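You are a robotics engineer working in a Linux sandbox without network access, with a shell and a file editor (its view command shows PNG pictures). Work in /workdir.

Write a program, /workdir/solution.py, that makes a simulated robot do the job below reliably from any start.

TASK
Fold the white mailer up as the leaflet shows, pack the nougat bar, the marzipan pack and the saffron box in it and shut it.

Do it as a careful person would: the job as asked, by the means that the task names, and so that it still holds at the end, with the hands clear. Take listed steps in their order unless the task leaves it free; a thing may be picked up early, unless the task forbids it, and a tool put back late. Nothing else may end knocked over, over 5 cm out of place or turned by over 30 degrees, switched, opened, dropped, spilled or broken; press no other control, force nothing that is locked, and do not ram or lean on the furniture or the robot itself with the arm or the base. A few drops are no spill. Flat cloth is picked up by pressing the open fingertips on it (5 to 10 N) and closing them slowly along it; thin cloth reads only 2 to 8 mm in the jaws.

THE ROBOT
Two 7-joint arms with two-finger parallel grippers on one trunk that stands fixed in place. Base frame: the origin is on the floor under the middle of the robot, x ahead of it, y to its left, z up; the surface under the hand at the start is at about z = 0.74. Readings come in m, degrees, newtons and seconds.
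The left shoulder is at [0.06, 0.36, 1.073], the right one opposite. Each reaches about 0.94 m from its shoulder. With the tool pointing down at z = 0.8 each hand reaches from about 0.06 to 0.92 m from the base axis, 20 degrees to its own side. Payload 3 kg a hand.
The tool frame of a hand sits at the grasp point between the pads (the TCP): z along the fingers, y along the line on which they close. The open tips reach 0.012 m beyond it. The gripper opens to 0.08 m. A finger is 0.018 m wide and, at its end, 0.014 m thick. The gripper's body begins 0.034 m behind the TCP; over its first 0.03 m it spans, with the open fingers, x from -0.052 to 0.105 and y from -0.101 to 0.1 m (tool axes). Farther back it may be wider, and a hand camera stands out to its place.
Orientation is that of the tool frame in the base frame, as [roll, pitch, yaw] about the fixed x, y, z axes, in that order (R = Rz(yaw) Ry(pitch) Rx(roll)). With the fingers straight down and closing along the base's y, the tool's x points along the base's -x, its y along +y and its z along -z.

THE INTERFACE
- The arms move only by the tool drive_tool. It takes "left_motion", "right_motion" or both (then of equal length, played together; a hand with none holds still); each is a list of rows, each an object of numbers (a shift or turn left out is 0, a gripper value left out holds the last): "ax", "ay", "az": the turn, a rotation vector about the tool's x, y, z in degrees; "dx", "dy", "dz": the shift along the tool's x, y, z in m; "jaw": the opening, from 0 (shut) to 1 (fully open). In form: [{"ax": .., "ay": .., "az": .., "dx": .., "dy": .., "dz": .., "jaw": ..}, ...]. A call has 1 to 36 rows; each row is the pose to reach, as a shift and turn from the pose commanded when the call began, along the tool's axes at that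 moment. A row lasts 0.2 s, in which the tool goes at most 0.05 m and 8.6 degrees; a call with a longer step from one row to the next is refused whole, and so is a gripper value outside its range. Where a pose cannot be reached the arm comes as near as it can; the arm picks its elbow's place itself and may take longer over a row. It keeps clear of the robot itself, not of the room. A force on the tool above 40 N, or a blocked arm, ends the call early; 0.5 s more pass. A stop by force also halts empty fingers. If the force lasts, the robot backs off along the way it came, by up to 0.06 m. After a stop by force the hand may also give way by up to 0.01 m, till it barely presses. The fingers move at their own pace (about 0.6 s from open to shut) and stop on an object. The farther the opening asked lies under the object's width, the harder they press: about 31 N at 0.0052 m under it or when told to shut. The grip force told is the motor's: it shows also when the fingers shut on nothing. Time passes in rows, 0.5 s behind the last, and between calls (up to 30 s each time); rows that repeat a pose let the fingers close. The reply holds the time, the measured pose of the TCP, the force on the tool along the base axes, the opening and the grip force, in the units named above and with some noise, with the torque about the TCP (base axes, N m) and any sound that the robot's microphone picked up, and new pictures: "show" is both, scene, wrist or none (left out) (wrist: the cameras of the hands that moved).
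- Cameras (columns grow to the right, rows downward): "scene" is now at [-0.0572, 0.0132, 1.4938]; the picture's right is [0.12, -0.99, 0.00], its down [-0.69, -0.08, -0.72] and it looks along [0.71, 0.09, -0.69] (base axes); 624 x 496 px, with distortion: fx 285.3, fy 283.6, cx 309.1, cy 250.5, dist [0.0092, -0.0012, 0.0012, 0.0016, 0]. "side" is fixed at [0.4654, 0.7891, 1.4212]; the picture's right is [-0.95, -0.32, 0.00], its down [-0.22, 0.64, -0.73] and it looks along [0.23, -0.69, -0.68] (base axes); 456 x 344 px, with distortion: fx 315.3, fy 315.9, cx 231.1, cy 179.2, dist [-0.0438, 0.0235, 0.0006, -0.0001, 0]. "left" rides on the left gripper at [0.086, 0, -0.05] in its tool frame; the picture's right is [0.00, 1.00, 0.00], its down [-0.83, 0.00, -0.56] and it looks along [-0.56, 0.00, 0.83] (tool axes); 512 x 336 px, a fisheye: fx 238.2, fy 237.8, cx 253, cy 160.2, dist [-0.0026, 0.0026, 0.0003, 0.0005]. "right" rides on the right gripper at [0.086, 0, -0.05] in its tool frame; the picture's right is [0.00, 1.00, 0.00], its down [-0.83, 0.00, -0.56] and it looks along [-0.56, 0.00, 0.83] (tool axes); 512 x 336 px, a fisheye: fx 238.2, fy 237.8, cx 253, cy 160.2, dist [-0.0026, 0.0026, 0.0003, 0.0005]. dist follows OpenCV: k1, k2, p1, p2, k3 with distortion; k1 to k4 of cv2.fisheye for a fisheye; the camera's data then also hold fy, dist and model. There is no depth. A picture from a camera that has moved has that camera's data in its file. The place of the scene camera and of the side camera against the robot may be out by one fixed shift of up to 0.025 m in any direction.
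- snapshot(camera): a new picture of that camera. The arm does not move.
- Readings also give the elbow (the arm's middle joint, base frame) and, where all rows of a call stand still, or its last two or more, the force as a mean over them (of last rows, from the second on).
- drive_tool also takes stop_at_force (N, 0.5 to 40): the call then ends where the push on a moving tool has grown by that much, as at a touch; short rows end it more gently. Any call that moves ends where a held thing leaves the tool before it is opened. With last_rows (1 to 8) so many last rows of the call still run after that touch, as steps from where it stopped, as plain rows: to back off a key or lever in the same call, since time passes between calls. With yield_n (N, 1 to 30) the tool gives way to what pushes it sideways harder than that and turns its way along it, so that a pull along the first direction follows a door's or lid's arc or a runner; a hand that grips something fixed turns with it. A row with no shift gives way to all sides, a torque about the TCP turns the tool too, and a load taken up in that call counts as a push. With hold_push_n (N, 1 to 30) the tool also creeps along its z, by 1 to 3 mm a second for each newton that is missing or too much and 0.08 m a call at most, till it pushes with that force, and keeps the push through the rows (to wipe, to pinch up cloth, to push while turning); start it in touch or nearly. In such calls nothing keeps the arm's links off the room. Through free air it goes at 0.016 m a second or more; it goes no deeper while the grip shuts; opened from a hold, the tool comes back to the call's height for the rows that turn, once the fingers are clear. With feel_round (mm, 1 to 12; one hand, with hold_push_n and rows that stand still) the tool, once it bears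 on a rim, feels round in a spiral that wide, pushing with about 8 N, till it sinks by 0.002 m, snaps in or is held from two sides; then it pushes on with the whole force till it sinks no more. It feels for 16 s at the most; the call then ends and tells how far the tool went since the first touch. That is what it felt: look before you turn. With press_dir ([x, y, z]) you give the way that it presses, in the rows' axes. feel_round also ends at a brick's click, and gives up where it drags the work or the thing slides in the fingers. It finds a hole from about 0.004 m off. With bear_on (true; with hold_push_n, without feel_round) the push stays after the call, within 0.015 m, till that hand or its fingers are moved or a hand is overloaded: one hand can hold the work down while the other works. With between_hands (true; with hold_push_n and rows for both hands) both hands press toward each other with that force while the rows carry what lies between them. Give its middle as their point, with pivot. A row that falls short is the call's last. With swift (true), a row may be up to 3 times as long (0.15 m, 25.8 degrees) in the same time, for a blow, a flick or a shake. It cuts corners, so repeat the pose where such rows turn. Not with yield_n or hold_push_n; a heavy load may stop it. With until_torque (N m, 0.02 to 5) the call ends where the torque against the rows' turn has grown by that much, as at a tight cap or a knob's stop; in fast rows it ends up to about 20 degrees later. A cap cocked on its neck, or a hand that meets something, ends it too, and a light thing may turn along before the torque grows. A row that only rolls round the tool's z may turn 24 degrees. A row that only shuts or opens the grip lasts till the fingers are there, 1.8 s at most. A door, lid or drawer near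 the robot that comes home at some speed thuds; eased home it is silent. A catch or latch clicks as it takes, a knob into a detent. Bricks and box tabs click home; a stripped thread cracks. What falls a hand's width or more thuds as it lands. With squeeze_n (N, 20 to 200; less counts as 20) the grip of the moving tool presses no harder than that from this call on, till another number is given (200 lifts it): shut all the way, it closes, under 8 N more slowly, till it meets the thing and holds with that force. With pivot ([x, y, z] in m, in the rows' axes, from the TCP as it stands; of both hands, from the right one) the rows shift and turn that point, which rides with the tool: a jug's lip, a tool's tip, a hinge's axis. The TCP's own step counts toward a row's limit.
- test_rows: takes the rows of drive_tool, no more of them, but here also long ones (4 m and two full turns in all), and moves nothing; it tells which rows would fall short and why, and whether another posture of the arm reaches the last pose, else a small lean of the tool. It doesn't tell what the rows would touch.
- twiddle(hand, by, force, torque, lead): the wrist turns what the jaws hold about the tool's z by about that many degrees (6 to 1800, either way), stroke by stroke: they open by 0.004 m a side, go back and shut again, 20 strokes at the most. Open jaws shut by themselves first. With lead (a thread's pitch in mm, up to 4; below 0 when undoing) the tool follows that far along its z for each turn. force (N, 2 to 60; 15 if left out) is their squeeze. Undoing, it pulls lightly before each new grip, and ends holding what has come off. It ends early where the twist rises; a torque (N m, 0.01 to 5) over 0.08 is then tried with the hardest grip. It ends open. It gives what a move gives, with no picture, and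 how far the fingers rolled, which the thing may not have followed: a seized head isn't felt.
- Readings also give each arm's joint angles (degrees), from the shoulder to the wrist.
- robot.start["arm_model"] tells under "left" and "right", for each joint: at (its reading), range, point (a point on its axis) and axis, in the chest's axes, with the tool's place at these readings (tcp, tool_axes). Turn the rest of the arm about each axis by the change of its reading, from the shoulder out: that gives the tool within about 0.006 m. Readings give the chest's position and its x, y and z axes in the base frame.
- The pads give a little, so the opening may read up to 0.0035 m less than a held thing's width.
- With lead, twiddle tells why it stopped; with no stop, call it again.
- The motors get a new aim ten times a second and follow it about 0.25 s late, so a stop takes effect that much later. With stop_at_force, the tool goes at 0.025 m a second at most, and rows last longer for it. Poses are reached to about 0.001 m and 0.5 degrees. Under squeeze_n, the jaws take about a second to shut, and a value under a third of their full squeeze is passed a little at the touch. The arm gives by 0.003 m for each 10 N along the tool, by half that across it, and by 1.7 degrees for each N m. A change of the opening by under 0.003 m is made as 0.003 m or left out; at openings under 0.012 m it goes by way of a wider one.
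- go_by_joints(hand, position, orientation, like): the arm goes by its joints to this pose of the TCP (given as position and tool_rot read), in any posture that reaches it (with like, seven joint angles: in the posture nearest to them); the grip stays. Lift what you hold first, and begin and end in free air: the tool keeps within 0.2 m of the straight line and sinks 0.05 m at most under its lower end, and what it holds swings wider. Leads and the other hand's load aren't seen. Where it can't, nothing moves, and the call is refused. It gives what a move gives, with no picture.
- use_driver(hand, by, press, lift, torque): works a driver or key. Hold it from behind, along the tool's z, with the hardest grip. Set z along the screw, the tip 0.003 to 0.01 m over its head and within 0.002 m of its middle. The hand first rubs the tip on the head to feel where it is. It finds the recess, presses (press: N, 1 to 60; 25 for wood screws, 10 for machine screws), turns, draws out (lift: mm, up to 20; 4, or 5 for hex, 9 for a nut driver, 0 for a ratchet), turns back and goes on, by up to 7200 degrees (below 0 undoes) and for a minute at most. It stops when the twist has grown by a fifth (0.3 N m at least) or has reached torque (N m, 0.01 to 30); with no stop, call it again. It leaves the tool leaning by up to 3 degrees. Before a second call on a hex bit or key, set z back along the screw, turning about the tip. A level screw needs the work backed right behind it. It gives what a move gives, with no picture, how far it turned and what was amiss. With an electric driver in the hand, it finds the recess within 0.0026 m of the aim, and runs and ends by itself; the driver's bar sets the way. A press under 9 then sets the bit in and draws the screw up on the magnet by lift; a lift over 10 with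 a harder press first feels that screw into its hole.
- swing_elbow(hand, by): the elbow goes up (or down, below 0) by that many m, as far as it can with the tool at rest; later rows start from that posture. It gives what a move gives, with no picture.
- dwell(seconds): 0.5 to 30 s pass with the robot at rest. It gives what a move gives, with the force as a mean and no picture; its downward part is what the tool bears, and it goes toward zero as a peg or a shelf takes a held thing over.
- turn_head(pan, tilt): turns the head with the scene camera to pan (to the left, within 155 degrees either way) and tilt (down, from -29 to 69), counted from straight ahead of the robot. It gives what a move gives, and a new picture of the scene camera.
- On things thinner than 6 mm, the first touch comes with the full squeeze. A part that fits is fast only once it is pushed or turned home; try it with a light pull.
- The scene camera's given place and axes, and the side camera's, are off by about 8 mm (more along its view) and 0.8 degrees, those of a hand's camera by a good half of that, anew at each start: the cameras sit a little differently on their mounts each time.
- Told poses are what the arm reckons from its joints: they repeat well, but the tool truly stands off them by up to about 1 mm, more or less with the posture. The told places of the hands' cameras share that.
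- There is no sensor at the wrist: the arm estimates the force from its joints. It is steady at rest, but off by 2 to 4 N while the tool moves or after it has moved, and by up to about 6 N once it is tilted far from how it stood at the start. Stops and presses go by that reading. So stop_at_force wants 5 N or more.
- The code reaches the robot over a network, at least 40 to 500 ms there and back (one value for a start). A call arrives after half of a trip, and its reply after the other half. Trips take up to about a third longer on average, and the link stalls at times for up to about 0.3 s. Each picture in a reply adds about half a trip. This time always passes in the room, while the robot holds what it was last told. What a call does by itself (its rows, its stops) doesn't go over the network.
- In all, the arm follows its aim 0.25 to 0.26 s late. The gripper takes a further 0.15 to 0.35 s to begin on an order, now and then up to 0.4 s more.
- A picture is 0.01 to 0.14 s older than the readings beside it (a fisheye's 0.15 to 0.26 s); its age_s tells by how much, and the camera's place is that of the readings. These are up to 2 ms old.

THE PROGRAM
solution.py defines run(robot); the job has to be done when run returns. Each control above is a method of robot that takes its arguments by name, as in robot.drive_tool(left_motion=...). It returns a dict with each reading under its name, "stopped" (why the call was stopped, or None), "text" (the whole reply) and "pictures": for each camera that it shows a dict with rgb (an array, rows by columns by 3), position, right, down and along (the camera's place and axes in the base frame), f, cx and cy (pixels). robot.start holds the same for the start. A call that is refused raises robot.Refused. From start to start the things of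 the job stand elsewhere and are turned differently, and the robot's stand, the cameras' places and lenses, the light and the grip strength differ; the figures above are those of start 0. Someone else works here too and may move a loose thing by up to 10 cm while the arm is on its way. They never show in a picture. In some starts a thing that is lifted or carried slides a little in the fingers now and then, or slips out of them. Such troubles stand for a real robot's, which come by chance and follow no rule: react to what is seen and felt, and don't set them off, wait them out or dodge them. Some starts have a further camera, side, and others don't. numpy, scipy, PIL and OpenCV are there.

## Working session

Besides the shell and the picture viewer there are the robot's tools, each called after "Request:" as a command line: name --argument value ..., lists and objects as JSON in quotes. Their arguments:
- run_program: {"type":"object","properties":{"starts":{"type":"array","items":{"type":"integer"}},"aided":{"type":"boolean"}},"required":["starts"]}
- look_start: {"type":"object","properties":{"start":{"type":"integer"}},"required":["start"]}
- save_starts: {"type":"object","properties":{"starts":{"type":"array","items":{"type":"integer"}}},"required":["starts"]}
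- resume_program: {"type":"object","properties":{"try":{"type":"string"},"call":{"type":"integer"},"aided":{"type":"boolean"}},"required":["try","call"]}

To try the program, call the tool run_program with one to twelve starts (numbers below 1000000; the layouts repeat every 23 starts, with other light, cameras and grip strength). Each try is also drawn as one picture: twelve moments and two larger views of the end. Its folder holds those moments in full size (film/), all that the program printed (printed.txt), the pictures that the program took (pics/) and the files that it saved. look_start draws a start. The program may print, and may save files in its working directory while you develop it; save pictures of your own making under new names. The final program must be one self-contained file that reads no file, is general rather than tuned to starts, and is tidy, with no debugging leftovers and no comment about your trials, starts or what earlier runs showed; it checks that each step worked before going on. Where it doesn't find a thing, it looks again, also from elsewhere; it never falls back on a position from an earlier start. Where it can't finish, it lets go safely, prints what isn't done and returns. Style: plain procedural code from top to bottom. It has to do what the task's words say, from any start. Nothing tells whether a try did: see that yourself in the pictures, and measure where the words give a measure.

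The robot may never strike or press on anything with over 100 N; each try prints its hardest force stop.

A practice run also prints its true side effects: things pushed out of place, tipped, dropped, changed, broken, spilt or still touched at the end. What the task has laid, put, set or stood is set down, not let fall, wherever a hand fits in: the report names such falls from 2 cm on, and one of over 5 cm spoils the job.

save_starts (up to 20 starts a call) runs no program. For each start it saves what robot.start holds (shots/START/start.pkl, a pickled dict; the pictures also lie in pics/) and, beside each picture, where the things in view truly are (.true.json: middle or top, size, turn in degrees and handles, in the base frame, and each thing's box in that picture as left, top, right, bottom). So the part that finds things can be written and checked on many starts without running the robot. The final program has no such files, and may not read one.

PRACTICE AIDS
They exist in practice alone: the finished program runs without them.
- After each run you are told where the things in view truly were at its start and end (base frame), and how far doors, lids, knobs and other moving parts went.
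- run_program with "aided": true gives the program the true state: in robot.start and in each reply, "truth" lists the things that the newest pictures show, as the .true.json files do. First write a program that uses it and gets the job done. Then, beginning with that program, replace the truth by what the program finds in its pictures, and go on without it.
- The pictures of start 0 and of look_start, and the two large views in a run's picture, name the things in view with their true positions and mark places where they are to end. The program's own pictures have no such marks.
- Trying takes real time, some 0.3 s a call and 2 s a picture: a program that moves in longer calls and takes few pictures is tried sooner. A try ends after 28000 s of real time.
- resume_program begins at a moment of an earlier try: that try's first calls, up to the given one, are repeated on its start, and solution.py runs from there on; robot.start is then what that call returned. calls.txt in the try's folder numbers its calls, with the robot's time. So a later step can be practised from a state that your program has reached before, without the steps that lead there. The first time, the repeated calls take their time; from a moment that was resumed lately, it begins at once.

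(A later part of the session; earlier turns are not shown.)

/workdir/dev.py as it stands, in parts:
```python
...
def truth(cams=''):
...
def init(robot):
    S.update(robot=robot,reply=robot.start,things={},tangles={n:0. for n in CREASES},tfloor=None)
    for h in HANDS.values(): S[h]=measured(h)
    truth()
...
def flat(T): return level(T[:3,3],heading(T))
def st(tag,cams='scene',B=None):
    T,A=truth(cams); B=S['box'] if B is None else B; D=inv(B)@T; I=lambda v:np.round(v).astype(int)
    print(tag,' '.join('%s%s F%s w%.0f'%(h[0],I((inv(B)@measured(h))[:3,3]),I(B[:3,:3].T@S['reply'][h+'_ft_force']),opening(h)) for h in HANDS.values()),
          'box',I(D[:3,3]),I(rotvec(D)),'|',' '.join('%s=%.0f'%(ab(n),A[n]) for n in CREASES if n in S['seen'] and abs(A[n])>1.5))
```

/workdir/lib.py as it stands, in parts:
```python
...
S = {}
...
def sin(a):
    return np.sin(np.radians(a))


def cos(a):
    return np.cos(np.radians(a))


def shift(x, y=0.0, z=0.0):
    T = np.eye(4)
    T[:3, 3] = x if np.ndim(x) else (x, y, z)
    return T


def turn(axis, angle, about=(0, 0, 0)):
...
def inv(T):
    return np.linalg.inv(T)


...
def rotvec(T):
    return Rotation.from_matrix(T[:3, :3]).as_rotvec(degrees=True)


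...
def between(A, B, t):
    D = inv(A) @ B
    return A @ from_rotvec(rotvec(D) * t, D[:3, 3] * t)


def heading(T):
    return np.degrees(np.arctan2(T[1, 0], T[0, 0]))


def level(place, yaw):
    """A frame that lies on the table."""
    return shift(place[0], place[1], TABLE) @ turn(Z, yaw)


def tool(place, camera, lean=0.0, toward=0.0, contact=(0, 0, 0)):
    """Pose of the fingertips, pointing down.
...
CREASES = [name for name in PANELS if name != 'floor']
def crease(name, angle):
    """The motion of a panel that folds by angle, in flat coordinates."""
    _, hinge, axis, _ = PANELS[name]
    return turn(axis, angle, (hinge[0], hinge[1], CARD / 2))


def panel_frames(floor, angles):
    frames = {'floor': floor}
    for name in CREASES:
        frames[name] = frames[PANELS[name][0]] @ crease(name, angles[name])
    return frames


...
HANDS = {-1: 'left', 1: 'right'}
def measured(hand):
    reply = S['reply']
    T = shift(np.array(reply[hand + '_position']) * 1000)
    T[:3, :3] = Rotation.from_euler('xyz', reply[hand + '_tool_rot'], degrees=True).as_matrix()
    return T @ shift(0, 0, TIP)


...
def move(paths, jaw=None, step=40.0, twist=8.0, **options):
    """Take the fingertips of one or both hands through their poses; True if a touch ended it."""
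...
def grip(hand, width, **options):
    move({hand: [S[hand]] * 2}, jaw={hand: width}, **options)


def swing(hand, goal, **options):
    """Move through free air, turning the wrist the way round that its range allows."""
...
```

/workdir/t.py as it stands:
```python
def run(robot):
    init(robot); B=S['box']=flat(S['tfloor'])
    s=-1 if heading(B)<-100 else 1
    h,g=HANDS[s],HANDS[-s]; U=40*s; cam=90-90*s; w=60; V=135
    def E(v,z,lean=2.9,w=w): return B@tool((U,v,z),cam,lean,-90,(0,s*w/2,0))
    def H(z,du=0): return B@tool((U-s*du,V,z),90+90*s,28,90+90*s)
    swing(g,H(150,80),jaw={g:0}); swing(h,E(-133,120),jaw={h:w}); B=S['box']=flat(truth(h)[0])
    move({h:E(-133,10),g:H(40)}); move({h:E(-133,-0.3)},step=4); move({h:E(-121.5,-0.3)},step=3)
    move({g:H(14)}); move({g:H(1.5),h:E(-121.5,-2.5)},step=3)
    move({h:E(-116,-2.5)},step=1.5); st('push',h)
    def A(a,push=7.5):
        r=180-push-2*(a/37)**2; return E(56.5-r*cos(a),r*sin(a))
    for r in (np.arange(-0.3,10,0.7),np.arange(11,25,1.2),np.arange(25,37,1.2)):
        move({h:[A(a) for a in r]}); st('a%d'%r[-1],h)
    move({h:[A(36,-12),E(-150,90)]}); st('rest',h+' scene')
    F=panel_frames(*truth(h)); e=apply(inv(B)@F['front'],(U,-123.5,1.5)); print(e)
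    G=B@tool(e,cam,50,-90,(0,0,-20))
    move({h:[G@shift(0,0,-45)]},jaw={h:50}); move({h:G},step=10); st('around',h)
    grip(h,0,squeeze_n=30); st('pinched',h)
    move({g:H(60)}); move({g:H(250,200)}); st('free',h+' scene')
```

View /workdir/start0/pics/000_scene.png

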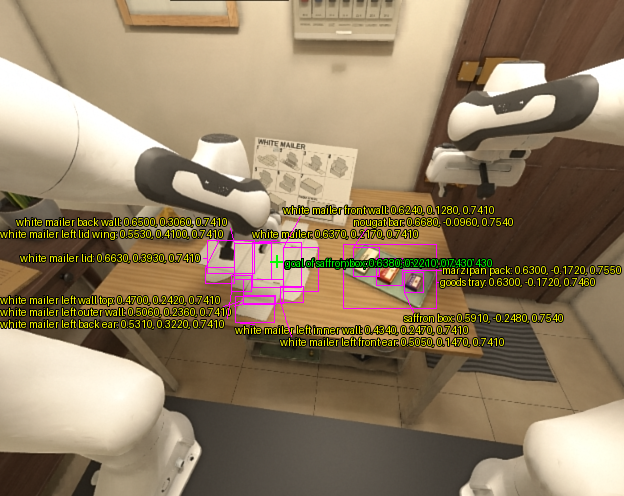

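Request:
run_program --starts '[2]' --aided true

```text
start 2: the program crashed; ended at 23 s after 15 calls; force stops 0; side effects: parcel front is still touched; parcel back is still touched; parcel lid is still touched; picture: runs/036_start2/film.png
truly, at the start (base frame, m): white mailer middle [0.589, 0.194, 0.741], turned -89.0 degrees; nougat bar middle [0.673, -0.262, 0.754], turned -85.0 degrees; white mailer inside top [0.593, 0.194, 0.743], turned -89.0 degrees; marzipan pack middle [0.588, -0.269, 0.755], turned -85.0 degrees; saffron box middle [0.503, -0.277, 0.754], turned -85.0 degrees; goods tray middle [0.588, -0.269, 0.746], turned -85.0 degrees; white mailer front wall middle [0.5, 0.192, 0.741], turned to 0.0 degrees (shut 90.0, open 0.0); white mailer right outer wall middle [0.592, 0.062, 0.741], turned to -0.0 degrees (shut 90.0, open 0.0); white mailer right front ear middle [0.503, 0.072, 0.741], turned to -0.0 degrees (shut 90.0, open 0.0); white mailer back wall middle [0.68, 0.196, 0.741], turned to -0.0 degrees (shut 90.0, open 0.0); white mailer right wall top middle [0.593, 0.026, 0.741], turned to 0.0 degrees (shut 90.0, open 0.0); white mailer right back ear middle [0.681, 0.076, 0.741], turned to 0.0 degrees (shut 90.0, open 0.0); white mailer left outer wall middle [0.587, 0.326, 0.741], turned to -0.0 degrees (shut 90.0, open 0.0); white mailer left front ear middle [0.498, 0.313, 0.741], turned to -0.0 degrees (shut 90.0, open 0.0); white mailer right inner wall middle [0.594, -0.011, 0.741], turned to 0.0 degrees (shut 90.0, open 0.0); white mailer left back ear middle [0.676, 0.316, 0.741], turned to 0.0 degrees (shut 90.0, open 0.0)
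truly, at the end (base frame, m): white mailer middle [0.598, 0.195, 0.767], turned -89.0 degrees; nougat bar middle [0.673, -0.262, 0.754], turned -85.0 degrees; white mailer inside top [0.602, 0.195, 0.767], turned -89.0 degrees; marzipan pack middle [0.588, -0.269, 0.755], turned -85.0 degrees; saffron box middle [0.503, -0.277, 0.754], turned -85.0 degrees; white mailer front wall middle [0.515, 0.193, 0.802], turned to 8.6 degrees (shut 90.0, open 0.0); white mailer back wall middle [0.685, 0.197, 0.745], turned to 13.5 degrees (shut 90.0, open 0.0); white mailer lid middle [0.773, 0.199, 0.741], turned to 5.9 degrees (shut 90.0, open 0.0); white mailer right front ear middle [0.519, 0.073, 0.801], turned to 0.0 degrees (shut 90.0, open 0.0); white mailer right lid wing middle [0.775, 0.087, 0.742], turned to 0.1 degrees (shut 90.0, open 0.0); white mailer right back ear middle [0.686, 0.077, 0.745], turned to 0.0 degrees (shut 90.0, open 0.0); white mailer tuck flap middle [0.858, 0.201, 0.742], turned to 0.0 degrees (shut 90.0, open 0.0); white mailer right outer wall middle [0.601, 0.063, 0.767], turned to -0.0 degrees (shut 90.0, open 0.0); white mailer left lid wing middle [0.77, 0.311, 0.742], turned to 0.0 degrees (shut 90.0, open 0.0); white mailer left front ear middle [0.514, 0.314, 0.801], turned to 0.0 degrees (shut 90.0, open 0.0); white mailer left back ear middle [0.681, 0.317, 0.745], turned to 0.0 degrees (shut 90.0, open 0.0)
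truly, parts that move: white mailer front wall turns from 90 (shut) to 0 (open) degrees: 0 at the start, 0 to 8.6 on the way, 8.6 at the end; white mailer right outer wall turns from 90 (shut) to 0 (open) degrees: -0 at the start, -0 to -0 on the way, -0 at the end; white mailer right front ear turns from 90 (shut) to 0 (open) degrees: -0 at the start, -0 to -0 on the way, 0 at the end; white mailer back wall turns from 90 (shut) to 0 (open) degrees: -0 at the start, -0 to 13.5 on the way, 13.5 at the end; white mailer right wall top turns from 90 (shut) to 0 (open) degrees: 0 at the start, 0 to 0 on the way, -0 at the end; white mailer right back ear turns from 90 (shut) to 0 (open) degrees: 0 at the start, 0 to 0 on the way, 0 at the end; white mailer left outer wall turns from 90 (shut) to 0 (open) degrees: -0 at the start, -0 to -0 on the way, -0 at the end; white mailer left front ear turns from 90 (shut) to 0 (open) degrees: -0 at the start, -0 to -0 on the way, 0 at the end
push l[ 40 136   7] F[-1 -1 11] w0 r[ 39 -90   2] F[ 1 -9  7] w62 box [-1  2  0] [0 0 0] | 
a9 l[ 39 138   7] F[ 0  2 10] w0 r[ 40 -86  29] F[ 1 -6 -2] w61 box [ 0  4 11] [-7  0  0] | BW=4 L=3
a24 l[ 39 138   7] F[0 4 9] w0 r[ 39 -75  72] F[  0 -11   2] w62 box [-1  7 25] [-18   0   0] | FW=7 BW=12 L=6
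Traceback (most recent call last):
  File "solution.py", line 240, in run
    move({h:[A(a) for a in r]}); st('a%d'%r[-1],h)
    ~~~~^^^^^^^^^^^^^^^^^^^^^^^
  File "solution.py", line 164, in move
    raise Trouble(short[0] if short else reply['stopped'])
<run_path>.Trouble: right hand out of reach, approached as far as the arm can: row 3 (row 3: the arm would meet the other arm; short by 0.004 m and 0.0 degrees)
```

```bash
cd /workdir; sed -i 's/V=135/V=170/; s/90+90\*s,28,90/90+90*s,30,90/; s/move({g:H(1.5),h/move({g:H(0.5),h/' t.py; ./mk
```

```text
(no output)
```

Request:
run_program --starts '[2]' --aided true

```text
start 2: the program crashed; ended at 29 s after 22 calls; force stops 1, the hardest at 58 N; side effects: parcel lid is still touched; picture: runs/037_start2/film.png
truly, at the start (base frame, m): white mailer middle [0.589, 0.194, 0.741], turned -89.0 degrees; nougat bar middle [0.673, -0.262, 0.754], turned -85.0 degrees; white mailer inside top [0.593, 0.194, 0.743], turned -89.0 degrees; marzipan pack middle [0.588, -0.269, 0.755], turned -85.0 degrees; saffron box middle [0.503, -0.277, 0.754], turned -85.0 degrees; goods tray middle [0.588, -0.269, 0.746], turned -85.0 degrees; white mailer front wall middle [0.5, 0.192, 0.741], turned to 0.0 degrees (shut 90.0, open 0.0); white mailer right outer wall middle [0.592, 0.062, 0.741], turned to -0.0 degrees (shut 90.0, open 0.0); white mailer right front ear middle [0.503, 0.072, 0.741], turned to -0.0 degrees (shut 90.0, open 0.0); white mailer back wall middle [0.68, 0.196, 0.741], turned to -0.0 degrees (shut 90.0, open 0.0); white mailer right wall top middle [0.593, 0.026, 0.741], turned to 0.0 degrees (shut 90.0, open 0.0); white mailer right back ear middle [0.681, 0.076, 0.741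], turned to 0.0 degrees (shut 90.0, open 0.0); white mailer left outer wall middle [0.587, 0.326, 0.741], turned to -0.0 degrees (shut 90.0, open 0.0); white mailer left front ear middle [0.498, 0.313, 0.741], turned to -0.0 degrees (shut 90.0, open 0.0); white mailer right inner wall middle [0.594, -0.011, 0.741], turned to 0.0 degrees (shut 90.0, open 0.0); white mailer left back ear middle [0.676, 0.316, 0.741], turned to 0.0 degrees (shut 90.0, open 0.0)
truly, at the end (base frame, m): white mailer middle [0.594, 0.195, 0.747], turned -89.0 degrees; nougat bar middle [0.673, -0.262, 0.754], turned -85.0 degrees; white mailer inside top [0.599, 0.195, 0.748], turned -89.0 degrees; marzipan pack middle [0.588, -0.269, 0.755], turned -85.0 degrees; saffron box middle [0.503, -0.277, 0.754], turned -85.0 degrees; white mailer lid middle [0.773, 0.199, 0.741], turned to 0.1 degrees (shut 90.0, open 0.0); white mailer front wall middle [0.505, 0.193, 0.755], turned to 0.1 degrees (shut 90.0, open 0.0); white mailer right lid wing middle [0.775, 0.087, 0.742], turned to 0.1 degrees (shut 90.0, open 0.0); white mailer back wall middle [0.684, 0.197, 0.742], turned to 5.3 degrees (shut 90.0, open 0.0); white mailer tuck flap middle [0.857, 0.2, 0.742], turned to 0.0 degrees (shut 90.0, open 0.0); white mailer right front ear middle [0.509, 0.073, 0.755], turned to 0.0 degrees (shut 90.0, open 0.0); white mailer right back ear middle [0.685, 0.077, 0.742], turned to 0.0 degrees (shut 90.0, open 0.0); white mailer left lid wing middle [0.77, 0.31, 0.742], turned to 0.1 degrees (shut 90.0, open 0.0); white mailer left front ear middle [0.504, 0.313, 0.755], turned to 0.0 degrees (shut 90.0, open 0.0); white mailer left back ear middle [0.68, 0.317, 0.742], turned to 0.0 degrees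 (shut 90.0, open 0.0); white mailer right outer wall middle [0.597, 0.063, 0.747], turned to 0.0 degrees (shut 90.0, open 0.0)
truly, parts that move: white mailer front wall turns from 90 (shut) to 0 (open) degrees: 0 at the start, 0 to 11.3 on the way, 0.1 at the end; white mailer right outer wall turns from 90 (shut) to 0 (open) degrees: -0 at the start, -0 to -0 on the way, 0 at the end; white mailer right front ear turns from 90 (shut) to 0 (open) degrees: -0 at the start, -0 to -0 on the way, 0 at the end; white mailer back wall turns from 90 (shut) to 0 (open) degrees: -0 at the start, -0 to 29 on the way, 5.3 at the end; white mailer right wall top turns from 90 (shut) to 0 (open) degrees: 0 at the start, 0 to 0 on the way, -0 at the end; white mailer right back ear turns from 90 (shut) to 0 (open) degrees: 0 at the start, 0 to 0 on the way, 0 at the end; white mailer left outer wall turns from 90 (shut) to 0 (open) degrees: -0 at the start, -0 to -0 on the way, -0 at the end; white mailer left front ear turns from 90 (shut) to 0 (open) degrees: -0 at the start, -0 to -0 on the way, 0 at the end
push l[ 39 171   8] F[-1 -3 12] w0 r[ 40 -90   2] F[ 3 -9  7] w62 box [0 2 0] [0 0 0] | 
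a9 l[ 39 172   8] F[-1  1 11] w0 r[ 40 -87  29] F[ 1 -8  0] w62 box [ 0  4 11] [-7  0  0] | BW=4 L=3
a24 l[ 39 173   8] F[-1  4 10] w0 r[ 39 -76  72] F[  2 -13   2] w62 box [ 0  7 24] [-18   0   0] | FW=7 BW=12 L=6
a35 l[ 39 174   8] F[ 0  5 10] w0 r[ 38 -57 102] F[  0 -10   4] w62 box [-1 12 29] [-30   0   0] | FW=11 BW=29
rest l[ 39 174   8] F[ 0  3 10] w0 r[  40 -121   92] F[ 0  1 -1] w60 box [-1  5  5] [-5  0  0] | BW=5
[  38.6 -118.4   18.5]
Traceback (most recent call last):
  File "solution.py", line 244, in run
    move({h:[G@shift(0,0,-45)]},jaw={h:50}); move({h:G},step=10); st('around',h)
                                             ~~~~^^^^^^^^^^^^^^^
  File "solution.py", line 164, in move
    raise Trouble(short[0] if short else reply['stopped'])
<run_path>.Trouble: stopped in row 4 (right hand): the force on the tool passed its limit at 58 N (the readings are from after the stop); the commanded pose is now the measured one
```

```bash
cd /workdir
cat > t.py <<'E'
def run(robot):
    init(robot); B=S['box']=flat(S['tfloor'])
    s=-1 if heading(B)<-100 else 1
    h,g=HANDS[s],HANDS[-s]; U=40*s; cam=90-90*s; w=60; V=170
    def E(v,z,lean=2.9,w=w,d=0): return B@tool((U,v,z),cam,lean,-90,(0,s*w/2,-d))
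    def H(z,du=0): return B@tool((U-s*du,V,z),90+90*s,30,90+90*s)
    swing(g,H(150,80),jaw={g:0}); swing(h,E(-133,120),jaw={h:w}); B=S['box']=flat(truth(h)[0])
    move({h:E(-133,10),g:H(40)}); move({h:E(-133,-0.3)},step=4); move({h:E(-121.5,-0.3)},step=3)
    move({g:H(14)}); move({g:H(0.5),h:E(-121.5,-2.5)},step=3)
    move({h:E(-116,-2.5)},step=1.5)
    def A(a,push=7.5):
        r=180-push-2*(a/37)**2; return E(56.5-r*cos(a),r*sin(a))
    move({h:[A(a) for a in np.r_[np.arange(-0.3,10,0.7),np.arange(11,39,1.3)]]}); st('top',h)
    move({h:[A(38,-12),E(-150,90)]},jaw={h:w}); move({h:E(-135,40,30,80)},jaw={h:80}); st('rest',h)
    move({h:E(-135,9.5,30,80)},step=10); t=move({h:E(-106,9.5,30,80)},stop_at_force=6); st('under %s'%t,h)
    G=E(-86,102,50,0,20)
    move({h:G},step=8); st('up',h)
    grip(h,0,squeeze_n=40); st('pinched',h)
    F=panel_frames(*truth(h+' scene')); D=inv(F['front'])@measured(h); print(D)
    move({g:H(60)}); move({g:H(250,200)}); st('free',h+' scene')
    F=panel_frames(*truth(h+' scene')); D=inv(F['front'])@measured(h); print(D)
    GA=tool((D[0,3],D[1,3],1.5),cam,90,-90)
    def P(a,z=-1): return B@shift(0,0,z)@crease('front',a)@GA
    move({h:P(55,15)},step=15); move({h:P(55)},step=5); st('down',h+' scene')
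    move({h:[P(a) for a in range(60,126,5)]}); st('fold',h+' scene')
    move({h:[P(a) for a in range(120,64,-5)]}); st('back',h+' scene')
    F=panel_frames(*truth(h+' scene')); D=inv(F['front'])@measured(h); print(D)
E
./mk; cat ik.py; cat lay.py; cat mont.py
```

```text
import pickle,numpy as np
from scipy.spatial.transform import Rotation as Rot
from scipy.optimize import least_squares
ST=pickle.load(open('/workdir/shots/2/start.pkl','rb')); M=ST['arm_model']; C=np.array([0,0,1.073])
def rod(a,t):
    K=np.array([[0,-a[2],a[1]],[a[2],0,-a[0]],[-a[1],a[0],0]]); return np.eye(3)+np.sin(t)*K+(1-np.cos(t))*K@K
def fk(h,q,pts=False):
    m=M[h]; R=np.eye(3); t=np.zeros(3); P=[];A=[]
    for i in range(7):
        p=np.array(m['point'][i]); a=np.array(m['axis'][i]); a=a/np.linalg.norm(a)
        P.append(R@p+t+C); A.append(R@a)
        r=rod(a,np.radians(q[i]-m['at'][i])); t=t+R@(p-r@p); R=R@r
    out=R@np.array(m['tcp'])+t+C, R@np.array(m['tool_axes']).T
    return out+(np.array(P),np.array(A)) if pts else out
def ik(h,pose,q0,n=60):
    lo,hi=np.array(M[h]['range']).T; q=np.array(q0,float); mid=(lo+hi)/2; half=(hi-lo)/2
    for it in range(n):
        p,R,P,A=fk(h,q,True)
        e=np.r_[pose[0]-p,0.2*Rot.from_matrix(pose[1]@R.T).as_rotvec()]
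        J=np.vstack([np.cross(A,p-P).T,0.2*A.T])
        x=(q-mid)/half; g=-0.5*x**9; g[2]-=0.1*x[2]
        Ji=J.T@np.linalg.inv(J@J.T+1e-4*np.eye(6))
        d=Ji@e+((np.eye(7)-Ji@J)@g if it<n-8 else 0)
        d*=min(1,0.3/np.abs(d).max()); q=np.clip(q+np.degrees(d),lo,hi)
    return q,np.linalg.norm(e)*1000
def chain(h,poses,q0=None,show=True):
    from base import lerp,nsteps
    q=np.array(q0 if q0 is not None else M[h]['at'],float); a=fk(h,q); worst=0
    for b in poses:
        n=nsteps(a,b,0.08,15)
        for i in range(n): q,e=ik(h,lerp(a,b,(i+1)/n),q,20 if i<n-1 else 40)
        a=b; worst=max(worst,e)
        if show: print(h,np.round(q).astype(int),'err %.1f'%e,'elbow',np.round(fk(h,q,True)[2][3],2),'wrist',np.round(fk(h,q,True)[2][4],2))
    return q,worst
import json,glob,numpy as np
def layout(s):
    T={}
    for f in glob.glob(f'/workdir/shots/{s}/pics/*.true.json'):
        for t in json.load(open(f))['things']: T[t['name']]=t
    return T
if __name__=='__main__':
  for s in range(23):
    T=layout(s); m=T['white mailer']; g=T.get('goods tray') or dict(T.get('marzipan pack') or dict(centre=[9,9,9],yaw=0),size=[0.17,0.27])
    y=np.radians(m['yaw']); R=np.array([[np.cos(y),-np.sin(y)],[np.sin(y),np.cos(y)]]); c=np.array(m['centre'][:2])
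    y=np.radians(g['yaw']); G=np.array([[np.cos(y),-np.sin(y)],[np.sin(y),np.cos(y)]]); gc=np.array(g['centre'][:2])
    d=[]
    for u in(-50,50):
        p=c+R@[u/1000,-0.1235]; q=np.abs(G.T@(p-gc))-np.array(g['size'][:2])/2; d.append(np.linalg.norm(np.maximum(q,0))*1000)
    print(s,c,m['yaw'],'FW edge',np.round(c+R@[0,-0.1235],2),'tray',gc,g['yaw'],'gap',np.round(d),[n for n in T if 'mailer' not in n and n not in('goods tray','nougat bar','saffron box','marzipan pack')])
import sys,cv2,numpy as np
# mont.py out cols scale rot files...
out,cols,sc,rot=sys.argv[1],int(sys.argv[2]),float(sys.argv[3]),int(sys.argv[4])
ims=[]
for f in sys.argv[5:]:
    i=cv2.imread(f)
    if rot and ('left' in f.split('/')[-1] or 'right' in f.split('/')[-1]): i=i[::-1,::-1]
    i=cv2.resize(i,None,fx=sc,fy=sc,interpolation=cv2.INTER_CUBIC if sc>1 else cv2.INTER_AREA)
    cv2.putText(i,f.split('/')[-1][:-4],(4,14),0,0.5,(0,255,255),1)
    ims.append(i)
h=max(i.shape[0] for i in ims); w=max(i.shape[1] for i in ims)
rows=(len(ims)+cols-1)//cols
M=np.zeros((rows*h,cols*w,3),np.uint8)
for k,i in enumerate(ims): M[k//cols*h:k//cols*h+i.shape[0],k%cols*w:k%cols*w+i.shape[1]]=i
cv2.imwrite(out,M)
```

Request:
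run_program --starts '[2]' --aided true

```text
start 2: the program crashed; ended at 42 s after 35 calls; force stops 0; side effects: parcel front is still touched; picture: runs/038_start2/film.png
truly, at the start (base frame, m): white mailer middle [0.589, 0.194, 0.741], turned -89.0 degrees; nougat bar middle [0.673, -0.262, 0.754], turned -85.0 degrees; white mailer inside top [0.593, 0.194, 0.743], turned -89.0 degrees; marzipan pack middle [0.588, -0.269, 0.755], turned -85.0 degrees; saffron box middle [0.503, -0.277, 0.754], turned -85.0 degrees; goods tray middle [0.588, -0.269, 0.746], turned -85.0 degrees; white mailer front wall middle [0.5, 0.192, 0.741], turned to 0.0 degrees (shut 90.0, open 0.0); white mailer right outer wall middle [0.592, 0.062, 0.741], turned to -0.0 degrees (shut 90.0, open 0.0); white mailer right front ear middle [0.503, 0.072, 0.741], turned to -0.0 degrees (shut 90.0, open 0.0); white mailer back wall middle [0.68, 0.196, 0.741], turned to -0.0 degrees (shut 90.0, open 0.0); white mailer right wall top middle [0.593, 0.026, 0.741], turned to 0.0 degrees (shut 90.0, open 0.0); white mailer right back ear middle [0.681, 0.076, 0.741], turned to 0.0 degrees (shut 90.0, open 0.0); white mailer left outer wall middle [0.587, 0.326, 0.741], turned to -0.0 degrees (shut 90.0, open 0.0); white mailer left front ear middle [0.498, 0.313, 0.741], turned to -0.0 degrees (shut 90.0, open 0.0); white mailer right inner wall middle [0.594, -0.011, 0.741], turned to 0.0 degrees (shut 90.0, open 0.0); white mailer left back ear middle [0.676, 0.316, 0.741], turned to 0.0 degrees (shut 90.0, open 0.0)
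truly, at the end (base frame, m): white mailer middle [0.59, 0.193, 0.741], turned -89.0 degrees; nougat bar middle [0.673, -0.262, 0.754], turned -85.0 degrees; white mailer inside top [0.594, 0.193, 0.743], turned -89.0 degrees; marzipan pack middle [0.588, -0.269, 0.755], turned -85.0 degrees; saffron box middle [0.503, -0.277, 0.754], turned -85.0 degrees; white mailer front wall middle [0.551, 0.192, 0.77], turned to 120.5 degrees (shut 90.0, open 0.0); white mailer right front ear middle [0.553, 0.072, 0.769], turned to 0.0 degrees (shut 90.0, open 0.0); white mailer right outer wall middle [0.593, 0.061, 0.742], turned to 0.3 degrees (shut 90.0, open 0.0); white mailer back wall middle [0.68, 0.195, 0.747], turned to 9.5 degrees (shut 90.0, open 0.0); white mailer right wall top middle [0.594, 0.024, 0.742], turned to -0.0 degrees (shut 90.0, open 0.0); white mailer right back ear middle [0.681, 0.075, 0.747], turned to 0.0 degrees (shut 90.0, open 0.0); white mailer left front ear middle [0.548, 0.312, 0.769], turned to 0.0 degrees (shut 90.0, open 0.0); white mailer right inner wall middle [0.594, -0.012, 0.742], turned to -0.0 degrees (shut 90.0, open 0.0); white mailer left outer wall middle [0.588, 0.325, 0.742], turned to 0.0 degrees (shut 90.0, open 0.0); white mailer left back ear middle [0.676, 0.315, 0.747], turned to 0.0 degrees (shut 90.0, open 0.0); white mailer lid middle [0.767, 0.196, 0.762], turned to -0.2 degrees (shut 90.0, open 0.0)
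truly, parts that move: white mailer front wall turns from 90 (shut) to 0 (open) degrees: 0 at the start, 0 to 120.5 on the way, 120.5 at the end; white mailer right outer wall turns from 90 (shut) to 0 (open) degrees: -0 at the start, -0 to 0.3 on the way, 0.3 at the end; white mailer right front ear turns from 90 (shut) to 0 (open) degrees: -0 at the start, -0 to -0 on the way, 0 at the end; white mailer back wall turns from 90 (shut) to 0 (open) degrees: -0 at the start, -0 to 32 on the way, 9.5 at the end; white mailer right wall top turns from 90 (shut) to 0 (open) degrees: 0 at the start, 0 to 0 on the way, -0 at the end; white mailer right back ear turns from 90 (shut) to 0 (open) degrees: 0 at the start, 0 to 0 on the way, 0 at the end; white mailer left outer wall turns from 90 (shut) to 0 (open) degrees: -0 at the start, -0 to -0 on the way, 0 at the end; white mailer left front ear turns from 90 (shut) to 0 (open) degrees: -0 at the start, -0 to -0 on the way, 0 at the end
top l[ 40 174   8] F[ 0  5 10] w0 r[ 38 -52 109] F[ 0 -9  5] w62 box [-1 13 31] [-32   0   0] | FW=11 BW=32
rest l[ 40 173   8] F[-1  3 11] w0 r[  40 -101   60] F[-1  0 -1] w80 box [-1  5  7] [-7  0  0] | BW=7
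under False l[ 40 174   8] F[ 0  4 10] w0 r[ 40 -71  30] F[0 0 0] w80 box [-1  5  9] [-8  0  0] | BW=8
up l[ 40 174   8] F[ 0  4 10] w0 r[ 40 -71  89] F[-1  0 -2] w80 box [-1  8 25] [-20   0   0] | BW=16 L=4
pinched l[ 40 173   8] F[ 0  4 10] w0 r[ 40 -70  89] F[-2  0 -1] w3 box [-1 11 36] [-29   0   0] | FW=10 BW=22 L=7
[[  1.    0.   -0.   41.2]
 [  0.   -0.    1.  -97.3]
 [  0.   -1.   -0.    0.8]
 [  0.    0.    0.    1. ]]
free l[-160  170  250] F[ 0 -1 -2] w0 r[ 40 -71  90] F[0 0 0] w3 box [-2 10 37] [-29   0   0] | FW=10 BW=22
[[  1.    0.   -0.   41.5]
 [  0.   -0.    1.  -97.1]
 [  0.   -1.   -0.    0.5]
 [  0.    0.    0.    1. ]]
down l[-160  170  250] F[ 1 -1 -2] w0 r[ 41 -80  35] F[0 0 1] w3 box [-1  1  0] [0 0 0] | FW=52 BW=10
Traceback (most recent call last):
  File "solution.py", line 251, in run
    move({h:[P(a) for a in range(60,126,5)]}); st('fold',h+' scene')
    ~~~~^^^^^^^^^^^^^^^^^^^^^^^^^^^^^^^^^^^^^
  File "solution.py", line 164, in move
    raise Trouble(short[0] if short else reply['stopped'])
<run_path>.Trouble: right hand out of reach, approached as far as the arm can: row 14 (row 14: the arm is stretched; short by 0.004 m and 4.0 degrees)
```

```bash
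cd /workdir
cp t.py t038.py; tail -n 12 runs/038_start2/calls.txt | cut -c1-120
cat > k2.py <<'E'
import numpy as np, ik
exec(open('lib.py').read())
def wr(h,T):
    n=-T[:3,2]; r=T[:3,3]+222*n-np.array([60,360 if h=='left' else -360,1073]); a=r@n
    return np.hypot(a,np.sqrt(r@r-a*a)-88)
def chain(h,Ts,q=None,show=True):
    q=np.array(q if q is not None else ik.M[h]['at'],float); p,R=ik.fk(h,q); A=np.eye(4); A[:3,:3]=R; A[:3,3]=p*1000; A=A@shift(0,0,12); worst=0
    for T in Ts:
        n=int(max(np.linalg.norm(T[:3,3]-A[:3,3])/80,np.linalg.norm(rotvec(inv(A)@T))/15))+1
        for i in range(n):
            P=between(A,T,(i+1)/n)@shift(0,0,-12); q,e=ik.ik(h,(P[:3,3]/1000,P[:3,:3]),q,20 if i<n-1 else 40)
        A=T; worst=max(worst,e)
        if show: print(h,np.round(q).astype(int),'err %.1f reach %.0f'%(e,wr(h,T)),'wrist',np.round(ik.fk(h,q,True)[2][4],2),'cam az %.0f'%heading(T))
    return q,worst
if __name__=='__main__':
  GA=tool((41,-97,1.5),0,90,-90)
  GB=shift(-105,193,1.5)@tool((0,0,0),-135,90,135); print(np.round(GB,2))
  for yaw in(-45,-20):
    B=level((530,80),yaw); PA=[];PB=[]
    for hh,e,F,b,L in((70,28,54,6,-2),(30,14,60,70,-20),(0,0,60,110,-55),(0,0,60,150,-90),(0,0,60,85,-43)):
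        A={n:0 for n in CREASES}; A.update(front=F,back=b,lid=L); Fr=panel_frames(B@shift(0,0,hh)@turn(X,e,(0,-56.5,1.5)),A)
        PA.append(Fr['front']@GA); PB.append(Fr['wing',-1]@GB)
    chain('right',PA); chain('left',[tool((450,400,1000),90)]+PB)
E
python k2.py
```

```text
24 32.1 s snapshot
25 33.1 s drive_tool
26 35.1 s drive_tool
27 35.1 s snapshot
28 35.2 s snapshot
29 35.3 s snapshot
30 35.4 s snapshot
31 36.5 s drive_tool
32 37.9 s drive_tool
33 37.9 s snapshot
34 38.0 s snapshot
35 41.5 s drive_tool
[[  -0.71   -0.      0.71 -105.  ]
 [  -0.71    0.     -0.71  193.  ]
 [   0.     -1.     -0.      1.5 ]
 [   0.      0.      0.      1.  ]]
right [ -56   92   67  138 -164   39  -10] err 39.7 reach 380 wrist [ 0.41 -0.22  0.91] cam az -45
right [ -40   67   64  131 -144   33   -7] err 0.0 reach 386 wrist [ 0.45 -0.18  0.95] cam az -45
right [ -17   48   46  123 -117   18  -10] err 0.0 reach 411 wrist [ 0.48 -0.15  0.96] cam az -45
right [  -8   43   37  121 -119   11   -3] err 0.0 reach 411 wrist [ 0.49 -0.15  0.96] cam az -45
right [  -4   41   33  121 -120    9    1] err 0.0 reach 411 wrist [ 0.49 -0.14  0.97] cam az -45
left [  3 -23  -9 152  -5  51 -92] err 0.0 reach 339 wrist [0.36 0.4  1.22] cam az 90
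left [ -8  15  -2 130  73  75 -78] err 0.0 reach 418 wrist [0.5  0.44 1.09] cam az 175
left [   4   -1    3  148   86   43 -100] err 0.0 reach 314 wrist [0.41 0.32 1.11] cam az 159
left [   4   11    1  145   92   50 -105] err 0.0 reach 326 wrist [0.43 0.32 1.05] cam az 165
left [   9   12    3  148  104   44 -116] err 0.0 reach 301 wrist [0.41 0.28 1.03] cam az 162
left [ -2  19  -2 137  82  63 -95] err 0.0 reach 380 wrist [0.47 0.38 1.03] cam az 172
right [ -39   72   56  137  -28  -25 -151] err 0.0 reach 401 wrist [ 0.39 -0.2   0.89] cam az -20
right [ -20   50   45  134  -20  -18 -134] err 0.0 reach 422 wrist [ 0.41 -0.18  0.91] cam az -20
right [  -4   42   33  129  -14   -6 -128] err 0.0 reach 449 wrist [ 0.43 -0.15  0.93] cam az -20
right [  -4   42   33  129  -18   -6 -124] err 0.0 reach 449 wrist [ 0.44 -0.15  0.93] cam az -20
right [  -4   43   32  129  -22   -6 -121] err 0.0 reach 449 wrist [ 0.44 -0.16  0.93] cam az -20
left [  3 -23  -9 152  -5  51 -92] err 0.0 reach 339 wrist [0.36 0.4  1.22] cam az 90
left [ -3  -5  -4 158 100  60 -85] err 0.0 reach 255 wrist [0.36 0.39 1.09] cam az -160
left [  14  -11    7  158  129   24 -111] err 0.0 reach 221 wrist [0.34 0.25 1.12] cam az -176
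left [  14    2    3  157  135   38 -118] err 0.0 reach 244 wrist [0.35 0.27 1.06] cam az -170
left [  26    7    0  155  151   36 -130] err 0.0 reach 261 wrist [0.35 0.22 1.04] cam az -173
left [   8    7   -4  157  119   53 -106] err 0.0 reach 256 wrist [0.37 0.34 1.03] cam az -163
```

```bash
cd /workdir; cat > t.py <<'E'
def run(robot):
    init(robot); S['box']=B0=level((590,194),-89); h,g='right','left'
    GA=tool((41.5,-97.1,1.5),0,90,-90); GB=shift(-105,193,1.5)@tool((0,0,0),-135,90,135)
    B=S['box']=level((570,80),-20)
    def P(a,z=-1,B=B): return B@shift(0,0,z)@crease('front',a)@GA
    move({h:P(75,6,B0),g:tool((450,420,1050),90)},step=20,twist=6); move({h:P(75,6)},step=20,twist=6); move({h:P(75)},step=4)
    move({h:[P(a) for a in range(80,126,5)]}); st('fold',h+' scene')
    move({h:[P(a) for a in range(120,64,-5)]}); st('back',h+' scene')
    def FR(hh,e,F,b,L):
        A={n:0 for n in CREASES}; A.update(front=F,back=b,lid=L); return panel_frames(B@shift(0,0,hh)@turn(X,e,(0,-56.5,1.5)),A)
    move({h:[FR(40,0,60,0,0)['front']@GA,FR(70,28,54,0,0)['front']@GA]},step=15,twist=5); st('air',h+' scene side left')
    G=FR(70,28,54,6,-2)['wing',-1]@GB
    swing(g,G@shift(0,0,-70),jaw={g:80}); st('pre',g)
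    move({g:G},step=15); st('around',g); grip(g,0,squeeze_n=40); st('pinched','left scene')
    def go(*ks):
        Fs=[FR(*k) for k in ks]; move({h:[F['front']@GA for F in Fs],g:[F['wing',-1]@GB for F in Fs]},step=15,twist=5)
    def lin(a,b,n): return [np.array(a)+(np.array(b)-np.array(a))*(i+1)/n for i in range(n)]
    K=[(70,28,54,6,-2),(30,14,60,70,-20),(0,0,64,110,-55),(0,0,64,135,-75),(0,0,64,145,-85),(0,0,64,152,-90),(0,0,64,85,-43)]
    for a,b in zip(K,K[1:]):
        go(*lin(a,b,int(abs(a[3]-b[3])/5)+1)); st(str(b),'scene side left')
E
./mk
```

```text
(no output)
```

Request:
resume_program --try "038_start2" --call 34 --aided true

```text
start 2: the program ran to its end; ended at 76 s after 45 calls; force stops 0; side effects: parcel front is still touched; picture: runs/039_start2/film.png
truly, at the start (base frame, m): white mailer middle [0.589, 0.194, 0.741], turned -89.0 degrees; nougat bar middle [0.673, -0.262, 0.754], turned -85.0 degrees; white mailer inside top [0.593, 0.194, 0.743], turned -89.0 degrees; marzipan pack middle [0.588, -0.269, 0.755], turned -85.0 degrees; saffron box middle [0.503, -0.277, 0.754], turned -85.0 degrees; goods tray middle [0.588, -0.269, 0.746], turned -85.0 degrees; white mailer front wall middle [0.5, 0.192, 0.741], turned to 0.0 degrees (shut 90.0, open 0.0); white mailer right outer wall middle [0.592, 0.062, 0.741], turned to -0.0 degrees (shut 90.0, open 0.0); white mailer right front ear middle [0.503, 0.072, 0.741], turned to -0.0 degrees (shut 90.0, open 0.0); white mailer back wall middle [0.68, 0.196, 0.741], turned to -0.0 degrees (shut 90.0, open 0.0); white mailer right wall top middle [0.593, 0.026, 0.741], turned to 0.0 degrees (shut 90.0, open 0.0); white mailer right back ear middle [0.681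, 0.076, 0.741], turned to 0.0 degrees (shut 90.0, open 0.0); white mailer left outer wall middle [0.587, 0.326, 0.741], turned to -0.0 degrees (shut 90.0, open 0.0); white mailer left front ear middle [0.498, 0.313, 0.741], turned to -0.0 degrees (shut 90.0, open 0.0); white mailer right inner wall middle [0.594, -0.011, 0.741], turned to 0.0 degrees (shut 90.0, open 0.0); white mailer left back ear middle [0.676, 0.316, 0.741], turned to 0.0 degrees (shut 90.0, open 0.0)
truly, at the end (base frame, m): white mailer middle [0.573, 0.08, 0.742], turned -20.0 degrees; nougat bar middle [0.673, -0.262, 0.754], turned -85.0 degrees; white mailer inside top [0.574, 0.083, 0.743], turned -20.0 degrees; marzipan pack middle [0.588, -0.269, 0.755], turned -85.0 degrees; saffron box middle [0.503, -0.277, 0.754], turned -85.0 degrees; white mailer front wall middle [0.548, 0.013, 0.771], turned to 63.9 degrees (shut 90.0, open 0.0); white mailer right front ear middle [0.661, -0.028, 0.77], turned to 0.0 degrees (shut 90.0, open 0.0); white mailer left lid wing middle [0.529, 0.284, 0.761], turned to 0.0 degrees (shut 90.0, open 0.0); white mailer left back ear middle [0.491, 0.204, 0.747], turned to 0.0 degrees (shut 90.0, open 0.0); white mailer right outer wall middle [0.696, 0.034, 0.742], turned to 0.4 degrees (shut 90.0, open 0.0); white mailer right wall top middle [0.731, 0.021, 0.742], turned to -0.0 degrees (shut 90.0, open 0.0); white mailer left front ear middle [0.435, 0.055, 0.77], turned to 0.0 degrees (shut 90.0, open 0.0); white mailer lid middle [0.634, 0.246, 0.761], turned to -0.2 degrees (shut 90.0, open 0.0); white mailer back wall middle [0.604, 0.164, 0.747], turned to 9.1 degrees (shut 90.0, open 0.0); white mailer left outer wall middle [0.449, 0.125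, 0.742], turned to 0.0 degrees (shut 90.0, open 0.0); white mailer left wall top middle [0.414, 0.138, 0.742], turned to -0.0 degrees (shut 90.0, open 0.0)
truly, parts that move: white mailer front wall turns from 90 (shut) to 0 (open) degrees: 0 at the start, 0 to 124.9 on the way, 63.9 at the end; white mailer right outer wall turns from 90 (shut) to 0 (open) degrees: -0 at the start, -0 to 0.4 on the way, 0.4 at the end; white mailer right front ear turns from 90 (shut) to 0 (open) degrees: -0 at the start, -0 to -0 on the way, 0 at the end; white mailer back wall turns from 90 (shut) to 0 (open) degrees: -0 at the start, -0 to 32 on the way, 9.1 at the end; white mailer right wall top turns from 90 (shut) to 0 (open) degrees: 0 at the start, 0 to 0 on the way, -0 at the end; white mailer right back ear turns from 90 (shut) to 0 (open) degrees: 0 at the start, 0 to 0.1 on the way, 0.1 at the end; white mailer left outer wall turns from 90 (shut) to 0 (open) degrees: -0 at the start, -0 to -0 on the way, 0 at the end; white mailer left front ear turns from 90 (shut) to 0 (open) degrees: -0 at the start, -0 to -0 on the way, 0 at the end
fold l[-229  278  310] F[ 0  1 -1] w0 r[ 42 -33  35] F[ 2 -1  5] w3 box [2 0 0] [0 0 0] | FW=125 BW=10
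back l[-229  278  310] F[ 0  1 -2] w0 r[ 41 -75  39] F[-2  1  4] w3 box [2 0 0] [0 0 0] | FW=65 BW=9
air l[-229  278  310] F[-2  1 -2] w0 r[ 42 -93  89] F[ 0  1 -1] w3 box [ 3  1 70] [2 0 0] | FW=28 BW=9
pre l[-154  199  225] F[ 2  2 -1] w80 r[ 42 -93  88] F[ 0  1 -2] w3 box [ 3  1 70] [1 0 0] | FW=28 BW=9
around l[-105  157  199] F[0 2 0] w80 r[ 42 -93  88] F[ 0  2 -1] w3 box [ 3  1 70] [2 0 0] | FW=28 BW=9
pinched l[-105  157  199] F[1 2 0] w0 r[ 42 -93  88] F[ 0  2 -1] w3 box [ 3  1 70] [2 0 0] | FW=28 BW=9
(30, 14, 60, 70, -20) l[-105   90  189] F[ 1  2 -2] w0 r[ 42 -85  60] F[-1  0 -1] w3 box [ 3 -1 18] [-11   1   0] | FW=36 BW=9
(0, 0, 64, 110, -55) l[-105   73  122] F[0 1 1] w0 r[ 41 -75  38] F[ 0 -1  2] w3 box [3 1 0] [0 0 0] | FW=64 BW=9
(0, 0, 64, 135, -75) l[-105   44  109] F[0 1 1] w0 r[ 41 -75  38] F[0 0 2] w3 box [3 1 0] [0 0 0] | FW=64 BW=9
(0, 0, 64, 145, -85) l[-105   36  101] F[1 0 1] w0 r[ 41 -75  38] F[-1  0  3] w3 box [3 1 0] [0 0 0] | FW=64 BW=9
(0, 0, 64, 152, -90) l[-105   29   94] F[1 1 2] w0 r[ 41 -75  38] F[-1  0  2] w3 box [3 1 0] [0 0 0] | FW=64 BW=9
(0, 0, 64, 85, -43) l[-105  114  115] F[ 0 -1  0] w0 r[ 41 -75  38] F[-1 -1  3] w3 box [3 1 0] [0 0 0] | FW=64 BW=9
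```

View /workdir/runs/039_start2/film.png

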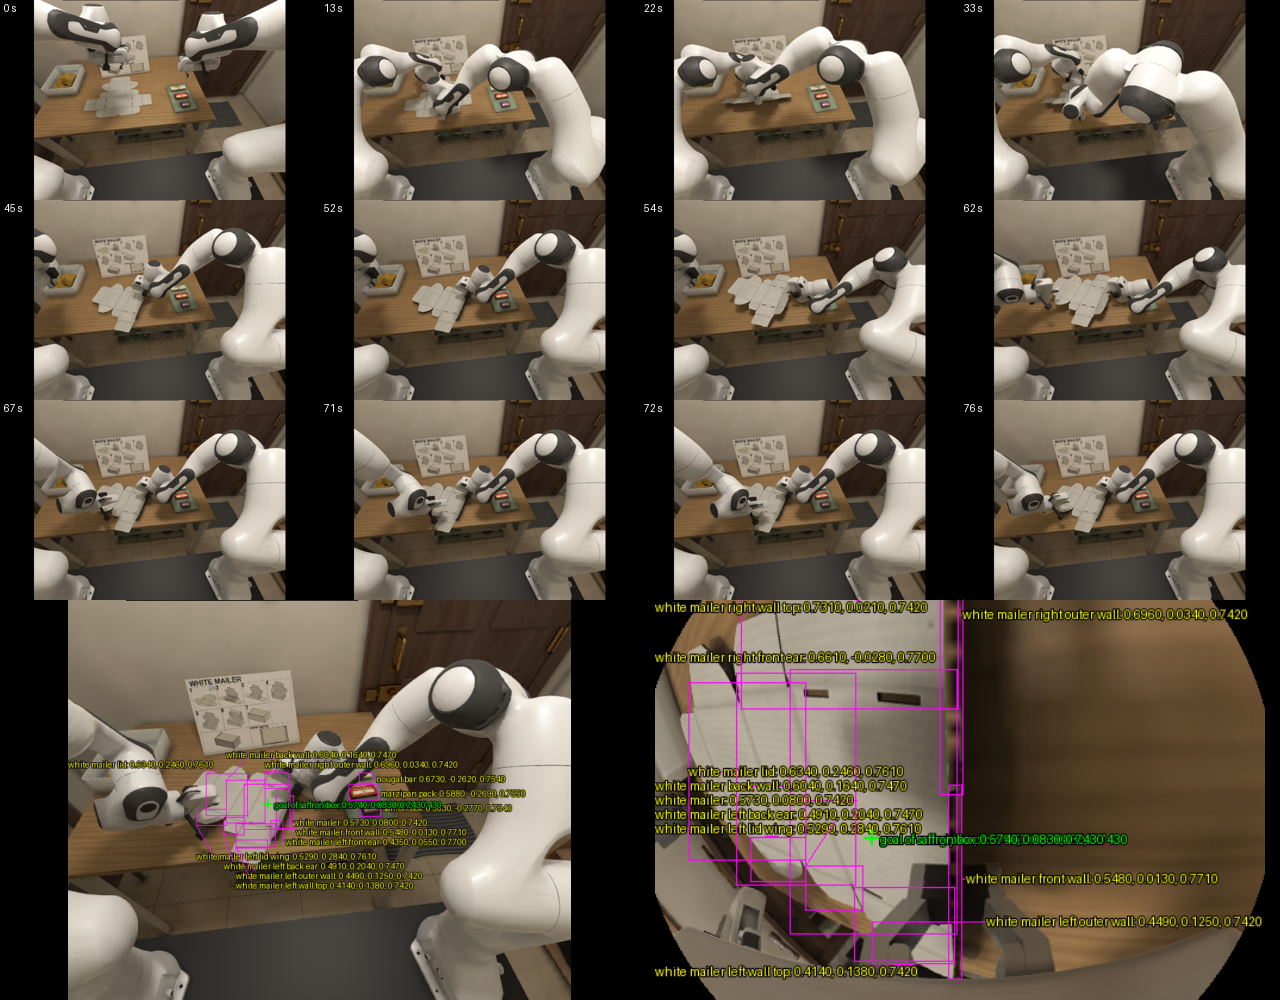

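```bash
cd /workdir; cat runs/039_start2/calls.txt | sed -n 33,50p | cut -c1-100
```

```text
33 37.9 s snapshot
34 38.0 s snapshot
35 41.8 s drive_tool
36 44.8 s drive_tool
37 45.7 s drive_tool
38 48.3 s drive_tool
39 48.3 s snapshot
40 48.4 s snapshot
41 51.5 s drive_tool
42 51.5 s snapshot
43 51.6 s snapshot
44 54.2 s drive_tool
45 54.2 s snapshot
46 54.3 s snapshot
47 54.4 s snapshot
48 54.4 s snapshot
49 58.2 s drive_tool
50 58.3 s snapshot
```

```bash
cd /workdir
cat > t.py <<'E'
def run(robot):
    init(robot); h,g='right','left'
    GA=tool((41.5,-97.1,1.5),0,90,-90); GB=shift(-105,193,1.5)@tool((0,0,0),-135,90,135)
    B=S['box']=level((570,80),-20)
    def FR(hh,e,F,b,L):
        A={n:0 for n in CREASES}; A.update(front=F,back=b,lid=L); return panel_frames(B@shift(0,0,hh)@turn(X,e,(0,-56.5,1.5)),A)
    move({h:[FR(60,0,40,0,0)['front']@GA,FR(120,25,30,0,0)['front']@GA]},step=15,twist=5); st('air',h+' scene side left')
    T,A=truth('scene'); e=rotvec(inv(B)@T)[0]; K0=(120,e,A['front'],A['back'],A['lid']); print(K0)
    G=FR(*K0)['wing',-1]@GB
    swing(g,G@shift(0,0,-70),jaw={g:80}); st('pre',g)
    move({g:G},step=15); st('around',g); grip(g,0,squeeze_n=40); st('pinched','left scene')
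    def go(*ks):
        Fs=[FR(*k) for k in ks]; move({h:[F['front']@GA for F in Fs],g:[F['wing',-1]@GB for F in Fs]},step=15,twist=5)
    def lin(a,b,n): return [np.array(a)+(np.array(b)-np.array(a))*(i+1)/n for i in range(n)]
    K=[K0,(50,10,50,60,-15),(0,0,64,110,-55),(0,0,64,135,-75),(0,0,64,145,-85),(0,0,64,152,-90),(0,0,64,85,-43)]
    for a,b in zip(K,K[1:]):
        go(*lin(a,b,int(abs(a[3]-b[3])/5)+1)); st(str(b),'scene side left')
    grip(g,30); move({g:S[g]@shift(0,0,-70)}); st('free','scene left')
E
./mk
```

```text
(no output)
```

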